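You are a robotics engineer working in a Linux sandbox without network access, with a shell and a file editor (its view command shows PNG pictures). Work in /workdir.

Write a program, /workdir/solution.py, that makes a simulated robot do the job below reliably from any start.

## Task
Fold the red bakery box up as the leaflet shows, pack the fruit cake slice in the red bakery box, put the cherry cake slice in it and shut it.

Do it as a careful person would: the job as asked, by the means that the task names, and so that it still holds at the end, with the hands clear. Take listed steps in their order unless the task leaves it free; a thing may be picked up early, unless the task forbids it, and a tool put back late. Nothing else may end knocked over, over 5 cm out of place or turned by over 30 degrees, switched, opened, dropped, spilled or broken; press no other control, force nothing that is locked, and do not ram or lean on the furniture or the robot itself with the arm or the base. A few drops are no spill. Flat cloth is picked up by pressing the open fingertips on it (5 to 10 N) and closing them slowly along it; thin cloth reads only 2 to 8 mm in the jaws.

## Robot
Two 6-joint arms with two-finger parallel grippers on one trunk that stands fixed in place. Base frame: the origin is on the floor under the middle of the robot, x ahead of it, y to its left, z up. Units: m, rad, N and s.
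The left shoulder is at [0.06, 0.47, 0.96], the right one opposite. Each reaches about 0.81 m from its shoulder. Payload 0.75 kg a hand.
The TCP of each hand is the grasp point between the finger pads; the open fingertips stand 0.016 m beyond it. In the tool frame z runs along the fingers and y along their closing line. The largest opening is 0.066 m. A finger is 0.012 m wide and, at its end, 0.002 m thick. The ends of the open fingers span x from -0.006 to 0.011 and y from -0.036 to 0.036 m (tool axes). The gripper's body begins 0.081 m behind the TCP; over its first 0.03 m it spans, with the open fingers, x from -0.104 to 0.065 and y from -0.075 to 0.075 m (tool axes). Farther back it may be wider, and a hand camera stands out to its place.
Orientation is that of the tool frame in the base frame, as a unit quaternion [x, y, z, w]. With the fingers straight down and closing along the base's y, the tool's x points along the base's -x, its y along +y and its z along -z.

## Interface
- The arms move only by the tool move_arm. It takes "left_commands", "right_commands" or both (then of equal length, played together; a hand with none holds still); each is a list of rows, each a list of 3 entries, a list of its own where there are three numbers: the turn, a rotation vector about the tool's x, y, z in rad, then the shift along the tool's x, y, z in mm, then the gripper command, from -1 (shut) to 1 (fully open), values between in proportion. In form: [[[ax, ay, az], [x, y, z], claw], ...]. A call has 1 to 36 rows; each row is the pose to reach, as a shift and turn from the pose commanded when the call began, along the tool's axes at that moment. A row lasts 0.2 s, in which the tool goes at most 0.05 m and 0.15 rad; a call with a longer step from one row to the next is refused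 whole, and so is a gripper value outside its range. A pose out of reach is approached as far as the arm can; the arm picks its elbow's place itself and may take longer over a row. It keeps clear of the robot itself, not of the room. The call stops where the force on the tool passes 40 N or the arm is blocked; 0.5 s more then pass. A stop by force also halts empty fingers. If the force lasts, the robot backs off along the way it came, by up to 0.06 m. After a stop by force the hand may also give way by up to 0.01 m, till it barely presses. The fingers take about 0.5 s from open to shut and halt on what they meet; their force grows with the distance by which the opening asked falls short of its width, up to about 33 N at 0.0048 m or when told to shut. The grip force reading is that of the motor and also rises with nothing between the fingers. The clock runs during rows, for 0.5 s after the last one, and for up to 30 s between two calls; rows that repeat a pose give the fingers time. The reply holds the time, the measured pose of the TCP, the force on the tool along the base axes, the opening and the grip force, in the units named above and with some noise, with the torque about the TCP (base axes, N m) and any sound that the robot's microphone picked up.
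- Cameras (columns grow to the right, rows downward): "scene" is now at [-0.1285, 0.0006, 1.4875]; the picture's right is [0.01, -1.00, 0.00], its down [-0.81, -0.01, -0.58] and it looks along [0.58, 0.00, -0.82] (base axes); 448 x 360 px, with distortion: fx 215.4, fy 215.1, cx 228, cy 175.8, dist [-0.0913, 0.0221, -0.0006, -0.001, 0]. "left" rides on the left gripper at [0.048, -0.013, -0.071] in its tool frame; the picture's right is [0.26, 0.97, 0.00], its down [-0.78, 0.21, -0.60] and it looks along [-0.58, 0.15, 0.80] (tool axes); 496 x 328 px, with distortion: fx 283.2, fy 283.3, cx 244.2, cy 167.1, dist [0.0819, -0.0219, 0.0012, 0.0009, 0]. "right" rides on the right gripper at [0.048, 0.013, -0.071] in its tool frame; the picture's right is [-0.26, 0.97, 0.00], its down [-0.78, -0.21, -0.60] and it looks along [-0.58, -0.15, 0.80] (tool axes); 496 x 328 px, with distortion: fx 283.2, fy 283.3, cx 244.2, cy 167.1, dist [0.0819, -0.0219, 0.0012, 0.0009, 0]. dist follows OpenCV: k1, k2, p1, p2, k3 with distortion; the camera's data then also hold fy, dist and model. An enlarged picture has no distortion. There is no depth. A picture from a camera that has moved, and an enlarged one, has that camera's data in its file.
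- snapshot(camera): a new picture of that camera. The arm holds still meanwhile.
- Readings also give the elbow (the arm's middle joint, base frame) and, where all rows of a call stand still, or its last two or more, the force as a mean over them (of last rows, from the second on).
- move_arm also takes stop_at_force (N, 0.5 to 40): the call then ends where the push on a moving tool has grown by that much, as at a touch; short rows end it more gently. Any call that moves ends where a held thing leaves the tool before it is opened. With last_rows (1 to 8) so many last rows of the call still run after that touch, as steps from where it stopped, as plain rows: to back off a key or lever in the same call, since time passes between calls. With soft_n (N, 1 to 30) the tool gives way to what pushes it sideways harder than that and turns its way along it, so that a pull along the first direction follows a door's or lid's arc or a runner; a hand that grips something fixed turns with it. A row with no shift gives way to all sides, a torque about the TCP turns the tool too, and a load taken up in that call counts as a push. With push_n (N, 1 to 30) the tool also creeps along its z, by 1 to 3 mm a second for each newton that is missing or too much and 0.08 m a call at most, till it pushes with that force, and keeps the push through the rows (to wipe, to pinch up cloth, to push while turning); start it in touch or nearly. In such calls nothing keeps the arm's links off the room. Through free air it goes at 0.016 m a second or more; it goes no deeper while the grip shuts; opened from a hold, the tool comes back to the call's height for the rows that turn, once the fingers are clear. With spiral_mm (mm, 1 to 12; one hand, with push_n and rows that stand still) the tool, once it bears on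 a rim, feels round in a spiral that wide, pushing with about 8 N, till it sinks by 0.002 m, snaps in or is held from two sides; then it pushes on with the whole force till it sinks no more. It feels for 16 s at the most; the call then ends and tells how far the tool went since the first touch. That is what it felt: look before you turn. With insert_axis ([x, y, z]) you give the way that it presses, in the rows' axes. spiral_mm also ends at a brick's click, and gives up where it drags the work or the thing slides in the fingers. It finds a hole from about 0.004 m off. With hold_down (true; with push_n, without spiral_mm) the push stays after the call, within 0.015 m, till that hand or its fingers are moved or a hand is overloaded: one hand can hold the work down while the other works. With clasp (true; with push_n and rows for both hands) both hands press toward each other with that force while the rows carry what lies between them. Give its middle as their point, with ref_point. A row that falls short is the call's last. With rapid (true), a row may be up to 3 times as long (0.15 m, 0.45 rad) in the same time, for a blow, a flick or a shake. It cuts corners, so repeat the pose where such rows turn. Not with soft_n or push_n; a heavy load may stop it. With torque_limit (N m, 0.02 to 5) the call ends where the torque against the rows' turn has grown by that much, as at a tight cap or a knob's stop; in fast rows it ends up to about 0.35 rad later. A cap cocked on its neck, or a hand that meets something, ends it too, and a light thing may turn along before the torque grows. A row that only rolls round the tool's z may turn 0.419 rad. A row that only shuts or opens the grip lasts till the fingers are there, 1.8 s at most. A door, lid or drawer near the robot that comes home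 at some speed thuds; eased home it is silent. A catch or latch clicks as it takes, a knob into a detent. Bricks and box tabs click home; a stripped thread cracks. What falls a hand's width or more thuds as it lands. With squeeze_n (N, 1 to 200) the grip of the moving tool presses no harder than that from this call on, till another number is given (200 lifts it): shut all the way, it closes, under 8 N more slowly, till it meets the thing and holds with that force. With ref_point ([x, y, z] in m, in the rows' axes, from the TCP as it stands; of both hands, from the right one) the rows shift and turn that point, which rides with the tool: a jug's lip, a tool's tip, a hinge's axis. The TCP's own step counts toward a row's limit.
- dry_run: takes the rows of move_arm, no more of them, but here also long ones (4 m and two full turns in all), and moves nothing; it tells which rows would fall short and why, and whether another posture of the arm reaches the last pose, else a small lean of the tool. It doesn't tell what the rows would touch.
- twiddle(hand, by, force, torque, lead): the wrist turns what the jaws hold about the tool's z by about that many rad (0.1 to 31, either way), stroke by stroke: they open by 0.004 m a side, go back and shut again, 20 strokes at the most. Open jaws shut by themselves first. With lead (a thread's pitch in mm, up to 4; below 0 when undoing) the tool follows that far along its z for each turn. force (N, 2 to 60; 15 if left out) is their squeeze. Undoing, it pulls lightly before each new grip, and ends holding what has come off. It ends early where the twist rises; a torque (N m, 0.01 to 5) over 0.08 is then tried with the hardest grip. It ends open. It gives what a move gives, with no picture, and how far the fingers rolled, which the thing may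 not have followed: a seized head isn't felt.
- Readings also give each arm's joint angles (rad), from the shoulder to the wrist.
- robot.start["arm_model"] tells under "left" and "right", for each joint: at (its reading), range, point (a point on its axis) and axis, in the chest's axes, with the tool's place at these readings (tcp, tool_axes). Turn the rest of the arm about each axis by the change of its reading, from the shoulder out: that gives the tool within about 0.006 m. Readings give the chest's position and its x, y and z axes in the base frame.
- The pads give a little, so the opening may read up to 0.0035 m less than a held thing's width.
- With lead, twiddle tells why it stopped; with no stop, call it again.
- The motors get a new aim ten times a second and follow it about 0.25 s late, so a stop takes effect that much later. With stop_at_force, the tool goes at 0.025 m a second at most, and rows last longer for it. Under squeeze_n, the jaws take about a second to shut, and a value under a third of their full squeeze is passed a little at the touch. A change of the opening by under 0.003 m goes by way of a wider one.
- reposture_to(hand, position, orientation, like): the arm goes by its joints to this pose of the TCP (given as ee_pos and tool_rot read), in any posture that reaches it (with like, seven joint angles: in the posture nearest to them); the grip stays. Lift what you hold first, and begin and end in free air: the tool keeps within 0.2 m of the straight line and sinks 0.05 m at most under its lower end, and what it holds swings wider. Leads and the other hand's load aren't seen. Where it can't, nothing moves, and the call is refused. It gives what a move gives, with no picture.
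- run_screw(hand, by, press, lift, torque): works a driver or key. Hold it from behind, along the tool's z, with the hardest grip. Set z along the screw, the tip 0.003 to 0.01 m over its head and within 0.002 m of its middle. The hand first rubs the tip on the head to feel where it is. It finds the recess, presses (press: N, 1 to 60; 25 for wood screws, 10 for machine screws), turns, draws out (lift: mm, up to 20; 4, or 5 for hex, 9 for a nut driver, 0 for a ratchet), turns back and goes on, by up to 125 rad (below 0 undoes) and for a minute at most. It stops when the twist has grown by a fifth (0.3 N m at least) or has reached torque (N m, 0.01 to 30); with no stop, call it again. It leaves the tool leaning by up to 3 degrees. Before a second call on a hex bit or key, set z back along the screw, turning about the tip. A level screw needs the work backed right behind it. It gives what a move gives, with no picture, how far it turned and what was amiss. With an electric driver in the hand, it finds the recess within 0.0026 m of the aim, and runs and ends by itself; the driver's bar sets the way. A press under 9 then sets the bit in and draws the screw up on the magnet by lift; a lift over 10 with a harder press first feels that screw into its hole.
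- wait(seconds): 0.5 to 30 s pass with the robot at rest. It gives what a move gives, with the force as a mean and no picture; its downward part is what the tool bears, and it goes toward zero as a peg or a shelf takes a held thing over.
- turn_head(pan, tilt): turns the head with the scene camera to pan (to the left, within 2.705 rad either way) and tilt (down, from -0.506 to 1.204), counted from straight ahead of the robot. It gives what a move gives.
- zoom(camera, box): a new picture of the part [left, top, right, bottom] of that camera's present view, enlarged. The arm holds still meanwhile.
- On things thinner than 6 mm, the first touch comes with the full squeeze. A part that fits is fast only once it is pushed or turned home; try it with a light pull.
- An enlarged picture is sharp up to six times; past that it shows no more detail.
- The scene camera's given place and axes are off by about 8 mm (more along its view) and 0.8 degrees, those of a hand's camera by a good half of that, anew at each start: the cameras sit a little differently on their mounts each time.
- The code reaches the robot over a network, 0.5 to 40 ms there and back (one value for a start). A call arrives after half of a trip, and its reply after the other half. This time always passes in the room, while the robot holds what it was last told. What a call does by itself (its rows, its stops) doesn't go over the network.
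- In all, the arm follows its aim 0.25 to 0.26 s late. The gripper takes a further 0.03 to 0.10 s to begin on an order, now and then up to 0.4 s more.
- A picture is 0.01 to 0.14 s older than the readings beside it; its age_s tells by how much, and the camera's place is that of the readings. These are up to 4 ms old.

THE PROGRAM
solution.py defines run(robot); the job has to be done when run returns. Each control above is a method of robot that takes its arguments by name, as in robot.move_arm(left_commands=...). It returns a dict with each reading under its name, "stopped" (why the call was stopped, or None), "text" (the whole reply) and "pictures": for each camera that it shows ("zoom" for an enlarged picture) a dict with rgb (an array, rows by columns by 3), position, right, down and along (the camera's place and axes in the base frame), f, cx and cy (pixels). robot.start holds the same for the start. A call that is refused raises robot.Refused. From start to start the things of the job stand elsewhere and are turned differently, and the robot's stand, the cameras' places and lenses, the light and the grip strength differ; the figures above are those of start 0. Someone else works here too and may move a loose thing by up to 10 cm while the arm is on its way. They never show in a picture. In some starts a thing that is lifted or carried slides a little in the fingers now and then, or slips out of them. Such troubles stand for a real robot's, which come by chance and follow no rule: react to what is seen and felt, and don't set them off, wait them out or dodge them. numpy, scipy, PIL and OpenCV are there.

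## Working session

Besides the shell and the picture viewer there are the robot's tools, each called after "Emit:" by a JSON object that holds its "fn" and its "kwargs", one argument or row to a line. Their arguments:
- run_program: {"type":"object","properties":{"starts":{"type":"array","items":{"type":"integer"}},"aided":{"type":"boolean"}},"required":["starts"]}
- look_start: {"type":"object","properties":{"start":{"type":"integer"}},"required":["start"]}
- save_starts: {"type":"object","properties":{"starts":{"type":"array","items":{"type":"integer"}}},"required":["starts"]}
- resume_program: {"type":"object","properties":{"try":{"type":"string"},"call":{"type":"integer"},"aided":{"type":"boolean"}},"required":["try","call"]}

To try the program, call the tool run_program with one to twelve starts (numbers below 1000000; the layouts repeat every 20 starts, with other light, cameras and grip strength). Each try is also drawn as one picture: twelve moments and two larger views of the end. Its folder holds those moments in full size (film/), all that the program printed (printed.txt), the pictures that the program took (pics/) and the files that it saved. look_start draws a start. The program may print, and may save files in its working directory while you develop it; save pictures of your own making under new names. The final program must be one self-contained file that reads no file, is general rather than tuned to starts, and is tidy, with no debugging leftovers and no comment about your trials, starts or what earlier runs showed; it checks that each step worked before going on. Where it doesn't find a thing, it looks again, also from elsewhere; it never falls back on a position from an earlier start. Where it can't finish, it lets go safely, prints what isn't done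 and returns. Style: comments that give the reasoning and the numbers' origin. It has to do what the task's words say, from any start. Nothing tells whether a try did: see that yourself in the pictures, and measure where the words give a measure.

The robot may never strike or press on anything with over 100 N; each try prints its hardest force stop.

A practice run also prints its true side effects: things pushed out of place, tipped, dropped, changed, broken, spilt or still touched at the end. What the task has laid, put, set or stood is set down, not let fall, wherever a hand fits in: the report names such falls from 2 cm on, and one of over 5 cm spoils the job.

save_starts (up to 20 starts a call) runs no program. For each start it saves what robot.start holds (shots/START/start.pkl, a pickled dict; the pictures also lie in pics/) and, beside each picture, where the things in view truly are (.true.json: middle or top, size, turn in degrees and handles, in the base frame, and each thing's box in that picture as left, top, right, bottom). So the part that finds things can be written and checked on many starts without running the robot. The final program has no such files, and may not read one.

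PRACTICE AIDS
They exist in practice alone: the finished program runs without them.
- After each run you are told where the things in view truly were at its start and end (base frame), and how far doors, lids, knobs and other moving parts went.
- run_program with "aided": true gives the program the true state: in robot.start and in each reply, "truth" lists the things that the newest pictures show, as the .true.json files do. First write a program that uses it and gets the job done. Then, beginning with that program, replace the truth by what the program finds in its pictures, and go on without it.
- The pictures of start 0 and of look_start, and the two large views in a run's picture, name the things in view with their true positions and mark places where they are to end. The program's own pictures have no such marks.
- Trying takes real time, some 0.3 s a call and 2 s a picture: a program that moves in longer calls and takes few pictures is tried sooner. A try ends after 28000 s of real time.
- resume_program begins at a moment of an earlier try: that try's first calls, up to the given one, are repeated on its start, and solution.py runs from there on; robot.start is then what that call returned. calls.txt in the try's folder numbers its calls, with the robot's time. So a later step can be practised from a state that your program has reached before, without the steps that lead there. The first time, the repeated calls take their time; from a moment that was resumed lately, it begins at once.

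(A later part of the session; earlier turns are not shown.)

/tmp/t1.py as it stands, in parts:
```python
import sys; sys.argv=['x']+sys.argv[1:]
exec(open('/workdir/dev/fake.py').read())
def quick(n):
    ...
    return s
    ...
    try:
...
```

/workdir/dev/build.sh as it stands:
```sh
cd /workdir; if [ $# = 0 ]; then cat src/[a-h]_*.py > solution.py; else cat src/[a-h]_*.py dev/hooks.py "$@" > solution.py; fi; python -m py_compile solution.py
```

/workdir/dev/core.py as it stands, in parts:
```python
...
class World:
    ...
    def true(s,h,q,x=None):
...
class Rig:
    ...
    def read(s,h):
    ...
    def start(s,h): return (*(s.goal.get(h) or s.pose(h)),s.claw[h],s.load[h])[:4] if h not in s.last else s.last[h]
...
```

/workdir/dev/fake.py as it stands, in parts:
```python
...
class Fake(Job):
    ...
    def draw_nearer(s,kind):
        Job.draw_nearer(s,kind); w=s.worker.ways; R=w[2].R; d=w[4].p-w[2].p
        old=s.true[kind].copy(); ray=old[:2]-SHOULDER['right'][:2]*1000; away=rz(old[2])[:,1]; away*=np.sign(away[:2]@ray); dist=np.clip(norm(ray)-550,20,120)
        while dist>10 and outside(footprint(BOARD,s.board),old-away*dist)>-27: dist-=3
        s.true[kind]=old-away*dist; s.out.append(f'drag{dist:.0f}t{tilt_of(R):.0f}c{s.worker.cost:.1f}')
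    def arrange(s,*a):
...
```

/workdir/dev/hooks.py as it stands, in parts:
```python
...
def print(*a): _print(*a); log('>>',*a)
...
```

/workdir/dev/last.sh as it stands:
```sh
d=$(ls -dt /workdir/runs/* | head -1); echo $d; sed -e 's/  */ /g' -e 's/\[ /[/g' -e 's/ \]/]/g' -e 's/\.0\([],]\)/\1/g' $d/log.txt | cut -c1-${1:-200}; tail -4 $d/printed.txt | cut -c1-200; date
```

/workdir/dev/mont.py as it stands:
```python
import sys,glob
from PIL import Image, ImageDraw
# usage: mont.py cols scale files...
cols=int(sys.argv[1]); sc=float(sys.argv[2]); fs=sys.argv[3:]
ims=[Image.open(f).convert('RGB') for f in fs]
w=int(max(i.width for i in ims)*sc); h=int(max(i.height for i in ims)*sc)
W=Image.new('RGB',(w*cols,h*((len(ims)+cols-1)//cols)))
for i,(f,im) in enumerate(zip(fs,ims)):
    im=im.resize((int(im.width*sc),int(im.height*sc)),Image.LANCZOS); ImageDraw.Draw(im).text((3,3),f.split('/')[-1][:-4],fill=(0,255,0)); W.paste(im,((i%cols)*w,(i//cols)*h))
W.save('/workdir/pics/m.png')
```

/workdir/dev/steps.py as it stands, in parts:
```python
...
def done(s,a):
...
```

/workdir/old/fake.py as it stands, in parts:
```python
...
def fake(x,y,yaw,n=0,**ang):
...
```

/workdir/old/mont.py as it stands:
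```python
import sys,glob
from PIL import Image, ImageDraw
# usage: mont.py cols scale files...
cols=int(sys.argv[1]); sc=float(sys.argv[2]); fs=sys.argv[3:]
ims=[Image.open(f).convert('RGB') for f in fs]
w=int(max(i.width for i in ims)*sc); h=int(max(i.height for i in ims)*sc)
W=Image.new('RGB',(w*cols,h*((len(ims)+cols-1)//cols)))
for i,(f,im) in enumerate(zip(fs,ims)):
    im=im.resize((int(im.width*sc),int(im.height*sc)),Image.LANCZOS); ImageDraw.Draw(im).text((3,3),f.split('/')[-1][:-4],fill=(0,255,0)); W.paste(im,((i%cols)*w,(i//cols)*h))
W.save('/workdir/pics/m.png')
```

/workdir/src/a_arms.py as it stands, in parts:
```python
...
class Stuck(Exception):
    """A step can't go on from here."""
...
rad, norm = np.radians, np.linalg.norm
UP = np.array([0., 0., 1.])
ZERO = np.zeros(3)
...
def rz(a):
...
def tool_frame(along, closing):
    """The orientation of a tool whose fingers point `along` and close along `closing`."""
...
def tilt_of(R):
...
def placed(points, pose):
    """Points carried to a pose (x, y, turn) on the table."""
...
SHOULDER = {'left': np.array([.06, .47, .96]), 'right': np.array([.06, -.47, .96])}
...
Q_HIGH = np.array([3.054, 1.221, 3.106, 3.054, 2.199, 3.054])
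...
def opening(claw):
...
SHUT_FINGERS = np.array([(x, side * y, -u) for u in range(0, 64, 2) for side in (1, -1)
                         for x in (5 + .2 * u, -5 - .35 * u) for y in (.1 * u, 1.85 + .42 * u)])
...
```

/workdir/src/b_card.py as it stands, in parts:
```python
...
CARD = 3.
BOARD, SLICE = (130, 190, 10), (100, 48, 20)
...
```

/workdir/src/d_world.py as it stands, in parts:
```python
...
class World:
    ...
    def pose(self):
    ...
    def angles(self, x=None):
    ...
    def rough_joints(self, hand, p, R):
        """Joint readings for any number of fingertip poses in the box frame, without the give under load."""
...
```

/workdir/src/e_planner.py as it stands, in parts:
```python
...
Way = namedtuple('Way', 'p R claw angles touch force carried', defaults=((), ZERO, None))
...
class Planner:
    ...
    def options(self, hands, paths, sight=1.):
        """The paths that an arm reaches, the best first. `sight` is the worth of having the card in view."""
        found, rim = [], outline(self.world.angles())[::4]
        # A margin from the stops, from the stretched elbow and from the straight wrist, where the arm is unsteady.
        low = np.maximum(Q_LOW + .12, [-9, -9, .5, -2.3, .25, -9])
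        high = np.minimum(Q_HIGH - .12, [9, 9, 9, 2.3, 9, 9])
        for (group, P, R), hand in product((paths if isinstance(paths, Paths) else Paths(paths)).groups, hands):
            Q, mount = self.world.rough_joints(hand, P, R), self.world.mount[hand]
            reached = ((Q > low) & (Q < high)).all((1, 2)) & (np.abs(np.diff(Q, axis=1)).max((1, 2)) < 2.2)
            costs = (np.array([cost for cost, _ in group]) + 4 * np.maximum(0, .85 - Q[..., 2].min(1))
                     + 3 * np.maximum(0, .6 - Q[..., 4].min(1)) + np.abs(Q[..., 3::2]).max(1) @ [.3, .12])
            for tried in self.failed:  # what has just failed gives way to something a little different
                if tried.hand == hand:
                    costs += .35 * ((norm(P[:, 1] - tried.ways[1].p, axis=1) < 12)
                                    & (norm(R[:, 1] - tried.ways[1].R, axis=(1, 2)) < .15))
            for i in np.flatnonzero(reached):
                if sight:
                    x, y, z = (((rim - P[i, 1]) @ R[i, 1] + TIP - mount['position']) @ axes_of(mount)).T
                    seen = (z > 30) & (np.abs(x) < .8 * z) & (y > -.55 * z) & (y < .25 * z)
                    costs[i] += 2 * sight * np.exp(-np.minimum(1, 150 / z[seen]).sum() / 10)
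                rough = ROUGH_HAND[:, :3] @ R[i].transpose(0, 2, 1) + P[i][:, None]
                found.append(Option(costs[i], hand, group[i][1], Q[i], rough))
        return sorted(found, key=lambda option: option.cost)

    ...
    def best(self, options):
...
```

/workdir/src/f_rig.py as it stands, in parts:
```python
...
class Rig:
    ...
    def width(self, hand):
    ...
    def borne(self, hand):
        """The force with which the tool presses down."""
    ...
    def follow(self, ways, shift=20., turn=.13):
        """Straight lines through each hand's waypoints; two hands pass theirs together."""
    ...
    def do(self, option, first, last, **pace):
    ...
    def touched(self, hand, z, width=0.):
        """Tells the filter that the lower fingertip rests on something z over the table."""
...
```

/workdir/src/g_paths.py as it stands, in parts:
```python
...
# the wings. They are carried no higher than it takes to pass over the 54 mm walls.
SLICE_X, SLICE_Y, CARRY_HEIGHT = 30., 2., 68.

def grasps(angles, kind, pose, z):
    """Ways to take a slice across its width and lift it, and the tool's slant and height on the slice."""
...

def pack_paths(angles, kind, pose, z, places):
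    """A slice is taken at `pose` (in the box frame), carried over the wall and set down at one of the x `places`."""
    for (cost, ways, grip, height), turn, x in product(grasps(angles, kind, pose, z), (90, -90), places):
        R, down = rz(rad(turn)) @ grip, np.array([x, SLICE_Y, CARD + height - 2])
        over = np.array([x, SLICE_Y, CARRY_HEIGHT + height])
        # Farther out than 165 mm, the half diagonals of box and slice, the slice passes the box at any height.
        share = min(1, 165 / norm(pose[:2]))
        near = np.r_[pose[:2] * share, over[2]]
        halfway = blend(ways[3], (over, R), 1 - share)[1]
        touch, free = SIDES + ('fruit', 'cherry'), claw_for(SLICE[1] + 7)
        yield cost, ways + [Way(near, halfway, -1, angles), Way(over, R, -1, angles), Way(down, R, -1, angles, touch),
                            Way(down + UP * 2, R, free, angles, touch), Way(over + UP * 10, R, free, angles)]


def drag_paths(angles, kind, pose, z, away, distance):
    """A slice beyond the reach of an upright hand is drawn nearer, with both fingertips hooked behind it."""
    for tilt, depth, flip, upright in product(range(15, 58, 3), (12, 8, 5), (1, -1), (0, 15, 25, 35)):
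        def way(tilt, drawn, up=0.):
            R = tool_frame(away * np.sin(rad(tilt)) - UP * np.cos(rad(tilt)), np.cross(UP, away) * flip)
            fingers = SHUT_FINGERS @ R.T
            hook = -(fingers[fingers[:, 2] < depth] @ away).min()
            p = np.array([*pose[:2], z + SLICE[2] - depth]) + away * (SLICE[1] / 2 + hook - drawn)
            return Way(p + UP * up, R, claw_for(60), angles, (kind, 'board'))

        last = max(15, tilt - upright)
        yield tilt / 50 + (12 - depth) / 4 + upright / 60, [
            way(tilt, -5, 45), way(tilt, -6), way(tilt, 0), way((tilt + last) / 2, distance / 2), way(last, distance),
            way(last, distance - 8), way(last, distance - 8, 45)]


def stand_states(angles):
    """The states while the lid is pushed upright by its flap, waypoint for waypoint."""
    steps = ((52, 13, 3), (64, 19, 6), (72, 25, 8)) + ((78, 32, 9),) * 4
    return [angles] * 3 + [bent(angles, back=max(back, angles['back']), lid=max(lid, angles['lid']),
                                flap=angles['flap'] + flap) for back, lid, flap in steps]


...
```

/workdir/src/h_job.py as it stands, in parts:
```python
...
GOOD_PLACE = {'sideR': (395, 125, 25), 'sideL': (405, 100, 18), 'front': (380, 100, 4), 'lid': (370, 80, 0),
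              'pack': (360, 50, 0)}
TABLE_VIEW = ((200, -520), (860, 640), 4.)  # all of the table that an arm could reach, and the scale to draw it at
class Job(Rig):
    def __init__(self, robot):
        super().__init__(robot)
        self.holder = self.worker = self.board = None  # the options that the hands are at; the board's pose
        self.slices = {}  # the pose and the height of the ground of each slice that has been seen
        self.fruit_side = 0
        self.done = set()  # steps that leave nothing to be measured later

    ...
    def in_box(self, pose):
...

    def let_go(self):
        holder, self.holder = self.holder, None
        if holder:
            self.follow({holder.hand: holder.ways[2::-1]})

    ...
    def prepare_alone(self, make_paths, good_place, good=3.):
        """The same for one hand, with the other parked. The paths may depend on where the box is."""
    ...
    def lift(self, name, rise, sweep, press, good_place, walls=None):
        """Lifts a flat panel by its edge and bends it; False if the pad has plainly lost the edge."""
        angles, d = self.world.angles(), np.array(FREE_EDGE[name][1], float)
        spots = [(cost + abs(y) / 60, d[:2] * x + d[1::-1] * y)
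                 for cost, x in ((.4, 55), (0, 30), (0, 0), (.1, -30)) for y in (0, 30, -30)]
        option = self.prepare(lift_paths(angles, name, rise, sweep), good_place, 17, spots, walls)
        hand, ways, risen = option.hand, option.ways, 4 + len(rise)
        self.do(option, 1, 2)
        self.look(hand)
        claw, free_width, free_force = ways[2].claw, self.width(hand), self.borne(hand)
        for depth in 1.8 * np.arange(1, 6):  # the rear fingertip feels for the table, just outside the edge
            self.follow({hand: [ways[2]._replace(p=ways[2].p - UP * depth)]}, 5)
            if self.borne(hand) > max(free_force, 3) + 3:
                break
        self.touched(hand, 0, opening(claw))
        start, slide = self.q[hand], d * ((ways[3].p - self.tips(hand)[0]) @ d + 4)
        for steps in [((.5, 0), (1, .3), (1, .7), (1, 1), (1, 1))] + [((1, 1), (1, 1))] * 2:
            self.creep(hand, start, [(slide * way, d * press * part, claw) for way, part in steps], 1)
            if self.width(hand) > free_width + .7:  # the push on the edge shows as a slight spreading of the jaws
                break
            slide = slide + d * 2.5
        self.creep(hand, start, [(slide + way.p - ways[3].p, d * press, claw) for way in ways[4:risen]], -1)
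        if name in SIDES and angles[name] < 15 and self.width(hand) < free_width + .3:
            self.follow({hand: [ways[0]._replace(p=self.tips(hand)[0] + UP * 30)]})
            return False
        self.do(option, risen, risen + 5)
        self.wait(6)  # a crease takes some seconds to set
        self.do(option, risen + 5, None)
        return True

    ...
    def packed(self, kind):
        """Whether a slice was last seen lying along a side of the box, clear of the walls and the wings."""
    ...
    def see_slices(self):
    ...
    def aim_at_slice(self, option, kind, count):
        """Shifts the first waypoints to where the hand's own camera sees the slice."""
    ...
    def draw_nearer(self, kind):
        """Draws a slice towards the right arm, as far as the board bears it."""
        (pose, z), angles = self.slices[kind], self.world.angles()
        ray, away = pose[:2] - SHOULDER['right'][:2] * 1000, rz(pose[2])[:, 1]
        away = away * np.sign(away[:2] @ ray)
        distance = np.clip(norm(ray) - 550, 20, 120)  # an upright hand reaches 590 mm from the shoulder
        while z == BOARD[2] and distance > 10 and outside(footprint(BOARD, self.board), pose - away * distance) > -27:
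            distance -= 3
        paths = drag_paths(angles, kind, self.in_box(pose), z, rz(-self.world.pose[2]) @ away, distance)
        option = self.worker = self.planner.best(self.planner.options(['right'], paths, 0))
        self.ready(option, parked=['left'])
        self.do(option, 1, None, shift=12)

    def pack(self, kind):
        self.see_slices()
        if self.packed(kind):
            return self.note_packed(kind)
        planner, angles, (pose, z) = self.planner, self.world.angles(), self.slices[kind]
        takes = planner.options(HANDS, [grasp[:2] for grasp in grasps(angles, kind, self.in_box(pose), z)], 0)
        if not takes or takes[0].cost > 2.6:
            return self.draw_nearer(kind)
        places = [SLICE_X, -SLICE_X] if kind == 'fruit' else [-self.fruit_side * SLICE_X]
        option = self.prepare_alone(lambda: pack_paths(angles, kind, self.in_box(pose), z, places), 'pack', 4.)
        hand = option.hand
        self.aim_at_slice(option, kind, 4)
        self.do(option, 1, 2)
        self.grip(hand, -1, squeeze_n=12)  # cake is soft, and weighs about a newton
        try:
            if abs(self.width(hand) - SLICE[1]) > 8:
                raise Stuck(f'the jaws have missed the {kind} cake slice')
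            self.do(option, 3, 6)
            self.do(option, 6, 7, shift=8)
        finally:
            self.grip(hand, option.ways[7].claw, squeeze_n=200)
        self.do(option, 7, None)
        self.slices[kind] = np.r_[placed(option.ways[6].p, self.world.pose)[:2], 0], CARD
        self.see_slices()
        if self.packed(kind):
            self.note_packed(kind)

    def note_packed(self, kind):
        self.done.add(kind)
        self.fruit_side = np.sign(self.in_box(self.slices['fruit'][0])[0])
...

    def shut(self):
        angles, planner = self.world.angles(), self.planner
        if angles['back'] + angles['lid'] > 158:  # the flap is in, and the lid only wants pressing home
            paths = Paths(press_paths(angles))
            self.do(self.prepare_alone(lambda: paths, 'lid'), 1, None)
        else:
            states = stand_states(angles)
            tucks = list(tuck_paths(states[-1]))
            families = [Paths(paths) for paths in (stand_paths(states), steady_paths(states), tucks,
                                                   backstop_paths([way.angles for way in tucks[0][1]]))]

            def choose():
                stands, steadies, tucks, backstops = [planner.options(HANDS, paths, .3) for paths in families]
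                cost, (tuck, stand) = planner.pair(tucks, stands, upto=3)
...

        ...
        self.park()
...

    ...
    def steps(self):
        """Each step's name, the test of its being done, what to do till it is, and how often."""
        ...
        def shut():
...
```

```bash
cd /workdir; cat > /tmp/t2.py <<'E'
exec(open('/tmp/t1.py').read().split("if __name__")[0])
np.set_printoptions(precision=2)
for n in map(int,sys.argv[1:]):
    s=quick(n); s.see_slices(); k='cherry'; pose,z=s.slices[k]; ray=pose[:2]-SHOULDER['right'][:2]*1000; away=rz(pose[2])[:,1]; away*=np.sign(away[:2]@ray)
    print(n,pose*[1,1,57.3],s.true['fruit']*[1,1,57.3],norm(ray))
    P=list(drag_paths(s.world.angles(),k,s.in_box(pose),z,rz(-s.world.pose[2])@away,100))
    for c,ways in P:
        t=round(tilt_of(ways[0].R)); l=round(tilt_of(ways[4].R))
        if t in(39,45,51,57) and t-l==25 and abs(c-t/50-25/60)<.01:
            Q=np.array([s.world.rough_joints('right',w.p,w.R) for w in ways])
            if abs(np.nanmean(Q[:,5]))<2: print(t,l,'q2',Q[:,2],'q4',Q[:,4],'q3',Q[:,3], round(norm(placed(ways[1].p,s.world.pose)[:2]-SHOULDER['right'][:2]*1000)))
E
OMP_NUM_THREADS=1 python /tmp/t2.py 0 16 3
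```

```text
0 [613. -61. -63.] [ 536. -107.  -56.] 687.8153822065918
45 20 q2 [0.6  0.55 0.65 0.91 1.02 0.95 0.93] q4 [0.6  0.55 0.51 0.63 0.82 0.85 0.94] q3 [-0.24 -0.26 -0.29 -0.18 -0.1  -0.09 -0.09] 743
51 26 q2 [0.72 0.67 0.74 1.03 1.16 1.1  1.09] q4 [0.42 0.38 0.34 0.45 0.63 0.66 0.75] q3 [-0.38 -0.42 -0.47 -0.3  -0.16 -0.15 -0.13] 749
57 32 q2 [0.75 0.68 0.75 1.12 1.27 1.22 1.22] q4 [0.29 0.26 0.23 0.29 0.46 0.49 0.57] q3 [-0.6  -0.69 -0.8  -0.53 -0.26 -0.25 -0.21] 759
16 [647. -78. -60.] [ 572. -128.  -53.] 705.8562176534255
45 20 q2 [ nan  nan  nan 0.73 0.87 0.79 0.77] q4 [ nan  nan  nan 0.7  0.88 0.93 1.02] q3 [  nan   nan   nan -0.07 -0.04 -0.03 -0.03] 761
51 26 q2 [0.43  nan 0.48 0.89 1.04 0.97 0.96] q4 [0.54  nan 0.44 0.5  0.68 0.72 0.8 ] q3 [-0.12   nan -0.14 -0.1  -0.06 -0.05 -0.05] 768
57 32 q2 [0.49 0.3  0.5  0.99 1.17 1.11 1.11] q4 [0.38 0.39 0.3  0.32 0.49 0.52 0.61] q3 [-0.18 -0.17 -0.22 -0.19 -0.1  -0.09 -0.08] 778
3 [595.   -20.   -71.01] [512. -55. -64.] 699.0886925133319
45 20 q2 [ nan  nan  nan 0.7  0.83 0.75 0.73] q4 [ nan  nan  nan 0.79 0.94 0.98 1.07] q3 [  nan   nan   nan -0.33 -0.19 -0.18 -0.17] 751
51 26 q2 [0.39  nan 0.44 0.84 0.99 0.93 0.92] q4 [0.67  nan 0.59 0.63 0.77 0.8  0.88] q3 [-0.55   nan -0.62 -0.48 -0.29 -0.28 -0.26] 757
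57 32 q2 [0.45  nan 0.45 0.94 1.11 1.06 1.05] q4 [0.55  nan 0.5  0.5  0.62 0.64 0.72] q3 [-0.73   nan -0.83 -0.71 -0.44 -0.42 -0.38] 767
```

```bash
cd /workdir; sed -i "s/print(t,l,'q2'/print(t,l,'q1',Q[:3,1],'q2'/; s/Q\[:,2\]/Q[:3,2]/; s/Q\[:,4\],'q3',Q\[:,3\]/Q[:3,4]/; s/t in(39,45,51,57)/t in(36,39,42,45,48,51,54,57)/" /tmp/t2.py; OMP_NUM_THREADS=1 python /tmp/t2.py 0 16 3 8; python - <<'E'
import pickle
s=pickle.load(open('/workdir/shots/0/start.pkl','rb'))
for j in s['arm_model']['right']['joints'] if 'joints' in s['arm_model']['right'] else [s['arm_model']['right']]: print(j)
E
```

```text
0 [613. -61. -63.] [ 536. -107.  -56.] 687.8153822065918
42 17 q1 [1.22 1.33 1.26] q2 [0.48 0.43 0.56] q4 [0.72 0.68 0.61] 740
45 20 q1 [1.18 1.28 1.23] q2 [0.6  0.55 0.65] q4 [0.6  0.55 0.51] 743
48 23 q1 [1.16 1.27 1.22] q2 [0.66 0.6  0.69] q4 [0.51 0.47 0.42] 747
51 26 q1 [1.15 1.25 1.21] q2 [0.72 0.67 0.74] q4 [0.42 0.38 0.34] 749
54 29 q1 [1.15 1.25 1.22] q2 [0.75 0.69 0.76] q4 [0.35 0.31 0.28] 753
57 32 q1 [1.16 1.28 1.24] q2 [0.75 0.68 0.75] q4 [0.29 0.26 0.23] 759
16 [647. -78. -60.] [ 572. -128.  -53.] 705.8562176534255
42 17 q1 [nan nan nan] q2 [nan nan nan] q4 [nan nan nan] 759
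45 20 q1 [nan nan nan] q2 [nan nan nan] q4 [nan nan nan] 761
48 23 q1 [ nan  nan 1.39] q2 [ nan  nan 0.35] q4 [ nan  nan 0.57] 765
51 26 q1 [1.29  nan 1.34] q2 [0.43  nan 0.48] q4 [0.54  nan 0.44] 768
54 29 q1 [1.27 1.42 1.34] q2 [0.49 0.35 0.52] q4 [0.44 0.44 0.35] 772
57 32 q1 [1.29 1.46 1.36] q2 [0.49 0.3  0.5 ] q4 [0.38 0.39 0.3 ] 778
3 [595.   -20.   -71.01] [512. -55. -64.] 699.0886925133319
42 17 q1 [nan nan nan] q2 [nan nan nan] q4 [nan nan nan] 749
45 20 q1 [nan nan nan] q2 [nan nan nan] q4 [nan nan nan] 751
48 23 q1 [ nan  nan 1.42] q2 [ nan  nan 0.29] q4 [ nan  nan 0.71] 755
51 26 q1 [1.31  nan 1.36] q2 [0.39  nan 0.44] q4 [0.67  nan 0.59] 757
54 29 q1 [1.29 1.46 1.36] q2 [0.46 0.27 0.48] q4 [0.6  0.61 0.53] 761
57 32 q1 [1.31  nan 1.38] q2 [0.45  nan 0.45] q4 [0.55  nan 0.5 ] 767
8 [615. -39. -66.] [535. -81. -59.] 702.6990821112548
42 17 q1 [nan nan nan] q2 [nan nan nan] q4 [nan nan nan] 755
45 20 q1 [nan nan nan] q2 [nan nan nan] q4 [nan nan nan] 757
48 23 q1 [ nan  nan 1.39] q2 [ nan  nan 0.34] q4 [ nan  nan 0.62] 761
51 26 q1 [1.29  nan 1.34] q2 [0.42  nan 0.47] q4 [0.59  nan 0.5 ] 763
54 29 q1 [1.28 1.42 1.34] q2 [0.48 0.34 0.51] q4 [0.51 0.51 0.43] 767
57 32 q1 [1.29 1.46 1.37] q2 [0.48 0.29 0.49] q4 [0.45 0.47 0.39] 773
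{'at': [-0.6168, 0.074, 0.0, 1.78547, -0.00279, 1.32087, -0.61628], 'range': [[-3.05433, 3.05433], [-1.81514, 1.22173], [0.0, 0.0], [0.03491, 3.10669], [-3.05433, 3.05433], [-1.8326, 2.19911], [-3.05433, 3.05433]], 'point': [[0.06, -0.47, -0.0481], [0.06, -0.47, 0.0], [0.06, -0.47, 0.0], [0.1265, -0.5172, 0.2948], [0.2829, -0.6281, 0.2379], [0.3611, -0.6835, 0.2094], [0.3577, -0.6814, 0.1047]], 'axis': [[0.0, 0.0, 1.0], [0.5784, 0.8157, 0.0], [0.0, 0.0, 0.0], [0.5784, 0.8157, 0.0], [0.782, -0.5545, -0.2846], [0.5778, 0.8162, -0.0026], [-0.0332, 0.0202, -0.9992]], 'slides': [False, False, False, False, False, False, False], 'tcp': [0.3546, -0.6795, 0.0098], 'tool_axes': [[-0.9995, 0.0003, 0.0324], [0.0009, 0.9998, 0.0202], [-0.0324, 0.0202, -0.9993]]}
```

```bash
cd /workdir; python - <<'E'
def sub(f,a,b):
    s=open(f).read(); assert s.count(a)==1,(f,a,s.count(a)); open(f,'w').write(s.replace(a,b))
s=open('src/g_paths.py').read()
i=s.index('def drag_paths'); j=s.index('def stand_states')
s=s[:i]+'''def drag_paths(angles, kind, pose, z, away, distance):
    """A slice beyond the reach of an upright hand is drawn nearer by a fingertip that rests on its middle."""
    for tilt, swing, flip, upright in product(range(10, 50, 3), (0, -15, 15, -30, 30), (1, -1), (0, 12, 24)):
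        ahead = rz(rad(swing)) @ away

        def way(share, up=0., push=0.):
            t = rad(max(0, tilt - upright * share))
            R = tool_frame(ahead * np.sin(t) - UP * np.cos(t), np.cross(UP, ahead) * flip)
            corner = SHUT_FINGERS[np.argmin(SHUT_FINGERS @ R[2])] * [1, 0, 1]
            p = np.array([*pose[:2], z + SLICE[2] + up]) - away * (3 + distance * share) - R @ corner
            return Way(p, R, -1, angles, (kind, 'board'), -UP * push)

        yield tilt / 50 + abs(swing) / 100 + upright / 80, (
            [way(0, 45), way(0, 5)] + [way(share, 0, 6) for share in (0, .5, 1)] + [way(1, 45)])


'''+s[j:]
open('src/g_paths.py','w').write(s)
sub('src/e_planner.py',"high = np.minimum(Q_HIGH - .12, [9, 9, 9, 2.3, 9, 9])","high = np.minimum(Q_HIGH - [.12, .06, .12, .12, .12, .12], [9, 9, 9, 2.3, 9, 9])")
sub('src/e_planner.py',"+ 3 * np.maximum(0, .6 - Q[..., 4].min(1)) +","+ 6 * np.maximum(0, Q[..., 1].max(1) - 1.08) + 3 * np.maximum(0, .6 - Q[..., 4].min(1))\n                     +")
sub('src/h_job.py',"""        claw, free_width, free_force = ways[2].claw, self.width(hand), self.borne(hand)
        for depth in 1.8 * np.arange(1, 6):  # the rear fingertip feels for the table, just outside the edge
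            self.follow({hand: [ways[2]._replace(p=ways[2].p - UP * depth)]}, 5)
            if self.borne(hand) > max(free_force, 3) + 3:
                break
        self.touched(hand, 0, opening(claw))
""","""        claw, free_width = ways[2].claw, self.width(hand)
        self.feel(hand, ways[2], 0)  # the rear fingertip finds the table, just outside the edge
""")
sub('src/h_job.py',"""    def let_go(self):""","""    def feel(self, hand, way, z):
        \"\"\"Lowers the fingertips in small steps from where they should touch something at height z, till they do.\"\"\"
        free = self.borne(hand)
        for depth in 1.8 * np.arange(1, 6):
            self.follow({hand: [way._replace(p=way.p - UP * depth, force=ZERO)]}, 5)
            if self.borne(hand) > max(free, 3) + 3:
                break
        self.touched(hand, z, opening(way.claw))

    def let_go(self):""")
sub('src/h_job.py',"""        self.do(option, 1, None, shift=12)
""","""        self.aim_at_slice(option, kind, len(option.ways))
        self.do(option, 1, 2)
        self.feel('right', option.ways[2], z + SLICE[2])
        self.do(option, 2, None, shift=12)
""")
E
OMP_NUM_THREADS=1 python /tmp/t1.py $(seq 0 19)
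```

```text
0 r2.8 drag111t34c0.9 >(360,50,-2) r1.5
1 r2.4 l6.2
2 >(329,80,4) r1.7 l3.9
3 r2.6 drag111t37c1.2 r4.0
4 r2.1 r4.0
5 r3.7 drag111t37c1.1 r4.0
6 r2.4 drag111t34c1.2 r4.0
7 r2.6 drag110t28c0.7 r4.0
8 r3.2 drag111t40c1.3 r4.0
9 r2.6 drag111t34c1.0 r4.0
10 r2.1 r4.0
11 r2.6 drag113t28c0.8 r4.0
12 r2.6 drag111t31c0.9 r4.0
13 r3.1 drag110t28c0.8 r4.0
14 r3.1 drag111t31c0.9 r4.0
15 r2.1 >(360,50,-2) r3.2
16 r3.7 drag111t40c1.4 r4.0
17 r2.1 r4.0
18 r2.6 drag112t28c0.7 r4.0
19 r2.1 >(369,50,-2) r2.1
```

```bash
cd /workdir; python - <<'E'
def sub(f,a,b):
    s=open(f).read(); assert s.count(a)==1,(f,a,s.count(a)); open(f,'w').write(s.replace(a,b))
sub('src/g_paths.py',"SLICE_X, SLICE_Y, CARRY_HEIGHT = 30., 2., 68.","SLICE_PLACE, CARRY_HEIGHT = {'fruit': (-30., 2.), 'cherry': (30., 2.)}, 68.")
sub('src/g_paths.py','''def pack_paths(angles, kind, pose, z, places):
    """A slice is taken at `pose` (in the box frame), carried over the wall and set down at one of the x `places`."""
    for (cost, ways, grip, height), turn, x in product(grasps(angles, kind, pose, z), (90, -90), places):
        R, down = rz(rad(turn)) @ grip, np.array([x, SLICE_Y, CARD + height - 2])
        over = np.array([x, SLICE_Y, CARRY_HEIGHT + height])
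''','''def pack_paths(angles, kind, pose, z):
    """A slice is taken at `pose` (in the box frame), carried over the wall and set down in its place."""
    for (cost, ways, grip, height), turn in product(grasps(angles, kind, pose, z), (90, -90)):
        R = rz(rad(turn)) @ grip
        over, down = [np.array([*SLICE_PLACE[kind], level + height]) for level in (CARRY_HEIGHT, CARD - 2)]
''')
s=open('src/h_job.py').read()
i=s.index('    def pack(self'); j=s.index('    def shut(self')
s=s[:i]+'''    def pack(self, kind):
        self.see_slices()
        if not self.packed(kind):
            angles, (pose, z) = self.world.angles(), self.slices[kind]
            takes = self.planner.options(['right'], [g[:2] for g in grasps(angles, kind, self.in_box(pose), z)], 0)
            if (not takes or takes[0].cost > 2.6) and self.draw_nearer(kind):
                return
            self.carry(kind, self.prepare_alone(lambda: pack_paths(angles, kind, self.in_box(pose), z), 'pack', 2.8))
            self.see_slices()
        if self.packed(kind):
            self.done.add(kind)
            del self.planner.blocks[kind]

    def carry(self, kind, option):
        hand = option.hand
        self.aim_at_slice(option, kind, 4)
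        self.do(option, 1, 2)
        self.grip(hand, -1, squeeze_n=12)  # cake is soft, and weighs about a newton
        try:
            if abs(self.width(hand) - SLICE[1]) > 8:
                raise Stuck(f'the jaws have missed the {kind} cake slice')
            self.do(option, 3, 6)
            self.do(option, 6, 7, shift=8)
        finally:
            self.grip(hand, option.ways[7].claw, squeeze_n=200)
        self.do(option, 7, None)
        self.slices[kind] = np.r_[placed(option.ways[6].p, self.world.pose)[:2], 0], CARD

'''+s[j:]
s=s.replace("        self.fruit_side = 0\n","")
open('src/h_job.py','w').write(s)
sub('src/h_job.py','''        """Draws a slice towards the right arm, as far as the board bears it."""''','''        """Draws a slice towards the right arm, as far as the board bears it; False if that can't be done."""''')
sub('src/h_job.py','''        option = self.worker = self.planner.best(self.planner.options(['right'], paths, 0))
''','''        try:
            option = self.worker = self.planner.best(self.planner.options(['right'], paths, 0))
        except Stuck:
            return False
''')
sub('src/h_job.py','''        self.do(option, 2, None, shift=12)
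''','''        self.do(option, 2, None, shift=12)
        self.slices[kind] = pose - away * distance, z
        return True
''')
sub('dev/fake.py',"Job.draw_nearer(s,kind); w=","if not Job.draw_nearer(s,kind): return False\n        w=")
sub('dev/fake.py',"c{s.worker.cost:.1f}')","c{s.worker.cost:.1f}'); return True")
E
OMP_NUM_THREADS=1 python /tmp/t1.py $(seq 0 19)
cat > dev/e1.py <<'E'
LIMIT=4000
def test(s): steps(s,verbose=('flap','packing','shutting'))
E
sh dev/build.sh dev/e1.py
```

```text
0 >(359,30,4) r1.8 drag111t34c0.9 r0.9
1 r2.4 drag111t31c0.9 >(360,70,4) r2.1
2 >(329,80,4) r1.7 drag111t34c0.9 r2.1
3 r2.6 drag111t37c1.2 >(359,50,-2) r1.3
4 r2.1 >(360,50,-2) r2.0
5 >(360,50,-2) r2.4 drag111t37c1.1 r2.4
6 r2.4 drag111t34c1.2 >(360,50,-2) r1.4
7 r2.6 drag110t28c0.7 >(360,50,-2) r2.0
8 >(360,50,-2) r2.2 drag111t40c1.3 r1.4
9 r2.6 drag111t34c1.0 >(360,50,-2) r1.4
10 r2.1 >(360,50,-2) r2.0
11 r2.6 drag113t28c0.8 >(360,50,-2) r1.5
12 r2.6 drag111t31c0.9 >(360,50,-2) r1.4
13 >(360,50,-2) r1.5 drag110t28c0.8 r2.1
14 >(360,50,-2) r2.0 drag111t31c0.9 r2.2
15 r2.1 >(380,29,-2) r2.7
16 >(380,30,10) r2.7 drag111t40c1.4 r2.5
17 r2.1 >(360,50,-2) r2.0
18 r2.6 drag112t28c0.7 >(360,50,-2) r1.4
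19 r2.1 >(369,50,-2) r2.1
```

```bash
cd /workdir; sed -i "s/{'fruit': (-30., 2.), 'cherry': (30., 2.)}/{'fruit': (30., 2.), 'cherry': (-30., 2.)}/" src/g_paths.py; sed -i "s/'pack': (360, 50, 0)/'pack': (360, 30, 0)/" src/h_job.py; OMP_NUM_THREADS=1 python /tmp/t1.py $(seq 0 19) | tr '\n' ';'; sh dev/build.sh dev/e1.py
```

```text
0 >(359,30,-2) r1.8 drag111t34c0.9 r0.8;1 >(339,60,-2) r1.4 drag111t31c0.9 r0.6;2 >(350,29,-20) r2.4 drag111t34c0.9 r1.4;3 >(350,40,-2) r1.8 drag111t37c1.2 r1.1;4 >(359,30,-2) r1.7 r1.3;5 >(360,30,-2) r2.4 drag111t37c1.1 r1.7;6 >(359,30,-2) r1.6 drag111t34c1.2 r0.8;7 >(360,30,-2) r1.6 drag110t28c0.7 r0.9;8 >(359,30,-2) r2.0 drag111t40c1.3 r1.3;9 >(360,30,-2) r1.4 drag111t34c1.0 r0.7;10 >(359,30,-2) r1.7 r1.3;11 >(350,30,-2) r1.2 drag113t28c0.8 r0.7;12 >(360,40,-2) r1.7 drag111t31c0.9 r0.8;13 >(360,30,-2) r1.5 drag110t28c0.8 r1.3;14 >(360,30,-2) r2.0 drag111t31c0.9 r1.4;15 >(359,30,-2) r1.6 r2.9;16 >(370,20,4) r2.8 drag111t40c1.4 r1.8;17 >(360,30,-2) r1.7 r1.3;18 >(360,40,-2) r1.6 drag112t28c0.7 r0.7;19 >(369,29,-2) r1.7 r1.5;
```

Emit:
{"fn": "run_program", "kwargs": {
  "starts": [0],
  "aided": true
}}

```text
start 0: the program ran to its end; ended at 396 s after 254 calls; force stops 0; side effects: sb box right side is still touched; picture: runs/068_start0/film.png
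truly, at the start (base frame, m): red bakery box middle [0.351, 0.151, 0.741], turned 32.0 degrees; fruit cake slice middle [0.536, -0.107, 0.76], turned -56.0 degrees; red bakery box inside top [0.35, 0.153, 0.743], turned 32.0 degrees; cherry cake slice middle [0.613, -0.061, 0.76], turned -63.0 degrees; red bakery box back wall middle [0.298, 0.236, 0.741], turned to -0.0 degrees (shut 90.0, open 0.0); red bakery box left side middle [0.264, 0.097, 0.741], turned to -0.0 degrees (shut 90.0, open 0.0); red bakery box left back ear middle [0.212, 0.182, 0.741], turned to 0.0 degrees (shut 90.0, open 0.0); red bakery box front wall middle [0.404, 0.067, 0.741], turned to -0.0 degrees (shut 90.0, open 0.0); red bakery box right side middle [0.438, 0.205, 0.741], turned to -0.0 degrees (shut 90.0, open 0.0); red bakery box right back ear middle [0.385, 0.29, 0.741], turned to 0.0 degrees (shut 90.0, open 0.0); red bakery box left front ear middle [0.317, 0.013, 0.741], turned to -0.0 degrees (shut 90.0, open 0.0); red bakery box wall top middle [0.419, 0.042, 0.741], turned to -0.0 degrees (shut 90.0, open 0.0); red bakery box lid middle [0.248, 0.316, 0.741], turned to 0.0 degrees (shut 90.0, open 0.0); red bakery box right front ear middle [0.49, 0.12, 0.741], turned to -0.0 degrees (shut 90.0, open 0.0); red bakery box inner wall middle [0.434, 0.018, 0.741], turned to 0.0 degrees (shut 90.0, open 0.0); red bakery box right lid wing middle [0.324, 0.367, 0.741], turned to 0.0 degrees (shut 90.0, open 0.0)
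truly, at the end (base frame, m): red bakery box middle [0.389, 0.122, 0.741], turned 10.0 degrees; fruit cake slice middle [0.536, -0.107, 0.76], turned -56.0 degrees; red bakery box inside top [0.389, 0.124, 0.743], turned 10.0 degrees; cherry cake slice middle [0.613, -0.061, 0.76], turned -63.0 degrees; red bakery box right side middle [0.465, 0.135, 0.767], turned to 89.3 degrees (shut 90.0, open 0.0); red bakery box right back ear middle [0.448, 0.233, 0.767], turned to -0.2 degrees (shut 90.0, open 0.0); red bakery box right front ear middle [0.449, 0.054, 0.767], turned to 76.6 degrees (shut 90.0, open 0.0); red bakery box back wall middle [0.372, 0.221, 0.742], turned to 0.1 degrees (shut 90.0, open 0.0); red bakery box left front ear middle [0.322, 0.01, 0.766], turned to 6.1 degrees (shut 90.0, open 0.0); red bakery box front wall middle [0.406, 0.024, 0.742], turned to 0.2 degrees (shut 90.0, open 0.0); red bakery box inner wall middle [0.415, -0.031, 0.75], turned to 18.6 degrees (shut 90.0, open 0.0); red bakery box wall top middle [0.41, -0.005, 0.742], turned to 0.7 degrees (shut 90.0, open 0.0); red bakery box left side middle [0.302, 0.108, 0.764], turned to 63.4 degrees (shut 90.0, open 0.0); red bakery box right lid wing middle [0.446, 0.332, 0.742], turned to 0.4 degrees (shut 90.0, open 0.0); red bakery box left back ear middle [0.285, 0.205, 0.764], turned to -1.0 degrees (shut 90.0, open 0.0); red bakery box lid middle [0.357, 0.314, 0.742], turned to -0.1 degrees (shut 90.0, open 0.0)
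truly, parts that move: red bakery box back wall turns from 90 (shut) to 0 (open) degrees: -0 at the start, -0.3 to 1.4 on the way, 0.1 at the end; red bakery box left side turns from 90 (shut) to 0 (open) degrees: -0 at the start, -0 to 135.7 on the way, 63.4 at the end; red bakery box left back ear turns from 90 (shut) to 0 (open) degrees: 0 at the start, -2.5 to 0.1 on the way, -1 at the end; red bakery box front wall turns from 90 (shut) to 0 (open) degrees: -0 at the start, -0 to 3.1 on the way, 0.2 at the end; red bakery box right side turns from 90 (shut) to 0 (open) degrees: -0 at the start, -0 to 139.6 on the way, 89.3 at the end; red bakery box right back ear turns from 90 (shut) to 0 (open) degrees: 0 at the start, -10.3 to 0 on the way, -0.2 at the end; red bakery box left front ear turns from 90 (shut) to 0 (open) degrees: -0 at the start, -2.5 to 7.1 on the way, 6.1 at the end; red bakery box wall top turns from 90 (shut) to 0 (open) degrees: -0 at the start, -0.7 to 15.5 on the way, 0.7 at the end
```

```bash
cd /workdir; sh dev/last.sh 220
```

```text
/workdir/runs/068_start0
== finding the box #12 t8 real 10
#12 plan l1.3/g60/az180t8[107,0,3] r1.1/g21/az30t24[-55,0,5] 0s
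#30 t29 measured sideR 4(4) [352. 161. 32.] sideR=4 <r 353 156 z1 32 t0> <f 536 -107 z20 -56 t0> <c 613 -61 z20 -63 t0>
#30 plan l1.6/g60/az180t8[107,-18,3] r-0.9/g23/az30t24[-55,0,5] 0s
#43 t46 measured sideR 81(81) [353. 161. 31.] sideR=81
== raising sideR #43 t46 real 49
#53 moved l0.5/g33/az0t0[76,0,27] [400. 130. 22.] [401. 131. 22.] <r 400 126 z2 21 t0>
#43 plan r2.3/g20/az0t8[-107,-42,3] l0.5/g18/az-120t12[30,0,4] 40s
#71 t97 measured sideL 78(79) [404. 132. 22.] sideL=79 <r 404 127 z1 22 t0>
== raising sideL #71 t97 real 121
#81 moved l0.4/g33/az0t0[-76,-12,27] [380. 120. 4.] [381. 120. 4.] <r 381 116 z1 4 t0>
#71 plan r1.3/g20/az90t37[95,-109,30] l0.2/g33/az0t0[-76,0,27] 17s
#96 t132 measured feR 76(77) [381. 121. 5.] sideR=72 sideL=90 feR=77
== folding front earR #96 t132 real 157
#96 plan r0.8/g21/az90t22[-94,-108,32] l0.4/g33/az0t0[0,36,3] 3s
#114 t161 measured feL 79(6) [392. 126. 11.] sideL=79 feL=6 <r 392 121 z1 10 t0>
== folding front earL #114 t161 real 185
#114 plan r2.3/g21/az90t8[-42,-163,3] l0.5/g33/az0t0[76,12,27] 1s
#134 t191 measured sideR 74(90) sideL 76(65) feL 79(6) front -2(0) top 10(-1) inner 10(6) [390. 127. 10.] sideR=90 sideL=65 inner=6
#134 plan r2.6/g20/az90t8[-42,-161,3] l-0.7/g33/az0t0[76,12,27] 1s
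#147 t211 measured sideR 83(89) sideL 76(64) feL 79(6) front -0(0) top 5(-0) inner 5(7) [388. 128. 9.] <r 389 123 z1 9 t0>
#147 plan r2.8/g20/az45t11[-42,-163,4] l-0.7/g33/az0t0[76,12,27] 1s
#161 t236 measured sideL 76(64) feL 79(6) front -0(0) top 4(-0) inner 5(8) [388. 129. 9.] inner=8
#161 plan r2.1/g20/az90t8[-42,-163,3] l-0.7/g33/az0t0[76,12,27] 1s
#174 t257 measured sideL 76(63) feL 79(6) front -0(0) top 7(0) inner 7(13) [388. 129. 9.] inner=13
#174 plan r2.5/g27/az45t11[-18,-159,4] l-0.7/g33/az0t0[76,12,27] 1s
#187 t277 measured sideL 76(63) feL 79(6) front -1(0) top 8(0) inner 9(18) [388. 129. 9.] sideL=63 inner=18
#187 plan r2.6/g25/az45t11[-42,-162,4] l-0.7/g33/az0t0[76,12,27] 1s
#201 t302 measured sideL 76(63) feL 79(6) front 0(0) top 9(1) inner 10(18) [388. 128. 9.] 
#201 plan r3.0/g20/az90t8[-42,-161,3] l-0.7/g33/az0t0[76,12,27] 1s
#214 t323 measured sideL 76(63) feL 79(6) front 0(0) top 9(1) inner 10(18) [388. 128. 9.] 
#214 plan r3.2/g20/az45t11[-42,-161,4] l-0.7/g33/az0t0[76,12,27] 1s
#227 t347 measured sideL 76(63) feL 79(6) front 0(0) top 9(1) inner 9(18) [388. 128. 10.] 
#227 plan r2.9/g24/az45t11[-18,-158,4] l-0.7/g33/az0t0[76,12,27] 1s
#240 t371 measured sideL 76(63) feL 78(6) front -0(0) top 9(0) inner 10(18) [388. 128. 10.] 
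#240 plan r2.9/g27/az26t18[-18,-158,5] l-0.7/g33/az0t0[76,12,27] 1s
#254 t396 measured sideL 76(63) feL 78(6) front -1(0) top 10(1) inner 11(19) [388. 128. 10.] 
^^^^^^^^^^^^^^^^^^^
 File "solution.py", line 2383, in steps
 DBG['step']=i; old=DBG['verbose']; DBG['verbose']=old or any(v in name for v in verbose); s.work(name,*step); DBG['verbose']=old; log(f"== {name} #{DBG['calls']} t{s.reply['time_s']:.0f} real {time.time()-DBG['t0']:.0f}
 ~~~~~~^^^^^^^^^^^^
 File "solution.py", line 2276, in work
 raise Stuck(reason)
<run_path>.Stuck: it did not take

END 425 396.2 {'move_arm': (133, 247), 'snapshot': (77, 39), 'zoom': (29, 15), 'wait': (15, 78)} 
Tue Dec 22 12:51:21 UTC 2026
```

```bash
cd /workdir; ls runs/068_start0/v1[01]* runs/068_start0/v09*; python dev/mont.py 3 0.7 runs/068_start0/v09[4-9]* runs/068_start0/v10* runs/068_start0/v11[0-4]*; sed -n 97,115p runs/068_start0/calls.txt | cut -c1-150
```

```text
runs/068_start0/v096_5scene.jpg
runs/068_start0/v096_6right.jpg
runs/068_start0/v096_7left.jpg
runs/068_start0/v101_8right.jpg
runs/068_start0/v102_9left.jpg
runs/068_start0/v105_0right.jpg
runs/068_start0/v114_1scene.jpg
runs/068_start0/v114_2right.jpg
runs/068_start0/v114_3left.jpg
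runs/068_start0/v114_4scene.jpg
runs/068_start0/v118_5right.jpg
runs/068_start0/v119_6left.jpg
97 138.2 s move_arm
98 142.0 s move_arm
99 144.8 s move_arm
100 144.8 s zoom
101 144.9 s snapshot
102 145.0 s snapshot
103 146.2 s move_arm
104 147.1 s move_arm
105 147.2 s snapshot
106 148.4 s move_arm
107 150.5 s move_arm
108 156.1 s wait
109 158.0 s move_arm
110 158.0 s zoom
111 158.1 s snapshot
112 158.1 s snapshot
113 161.1 s move_arm
114 161.2 s zoom
115 164.2 s move_arm
```

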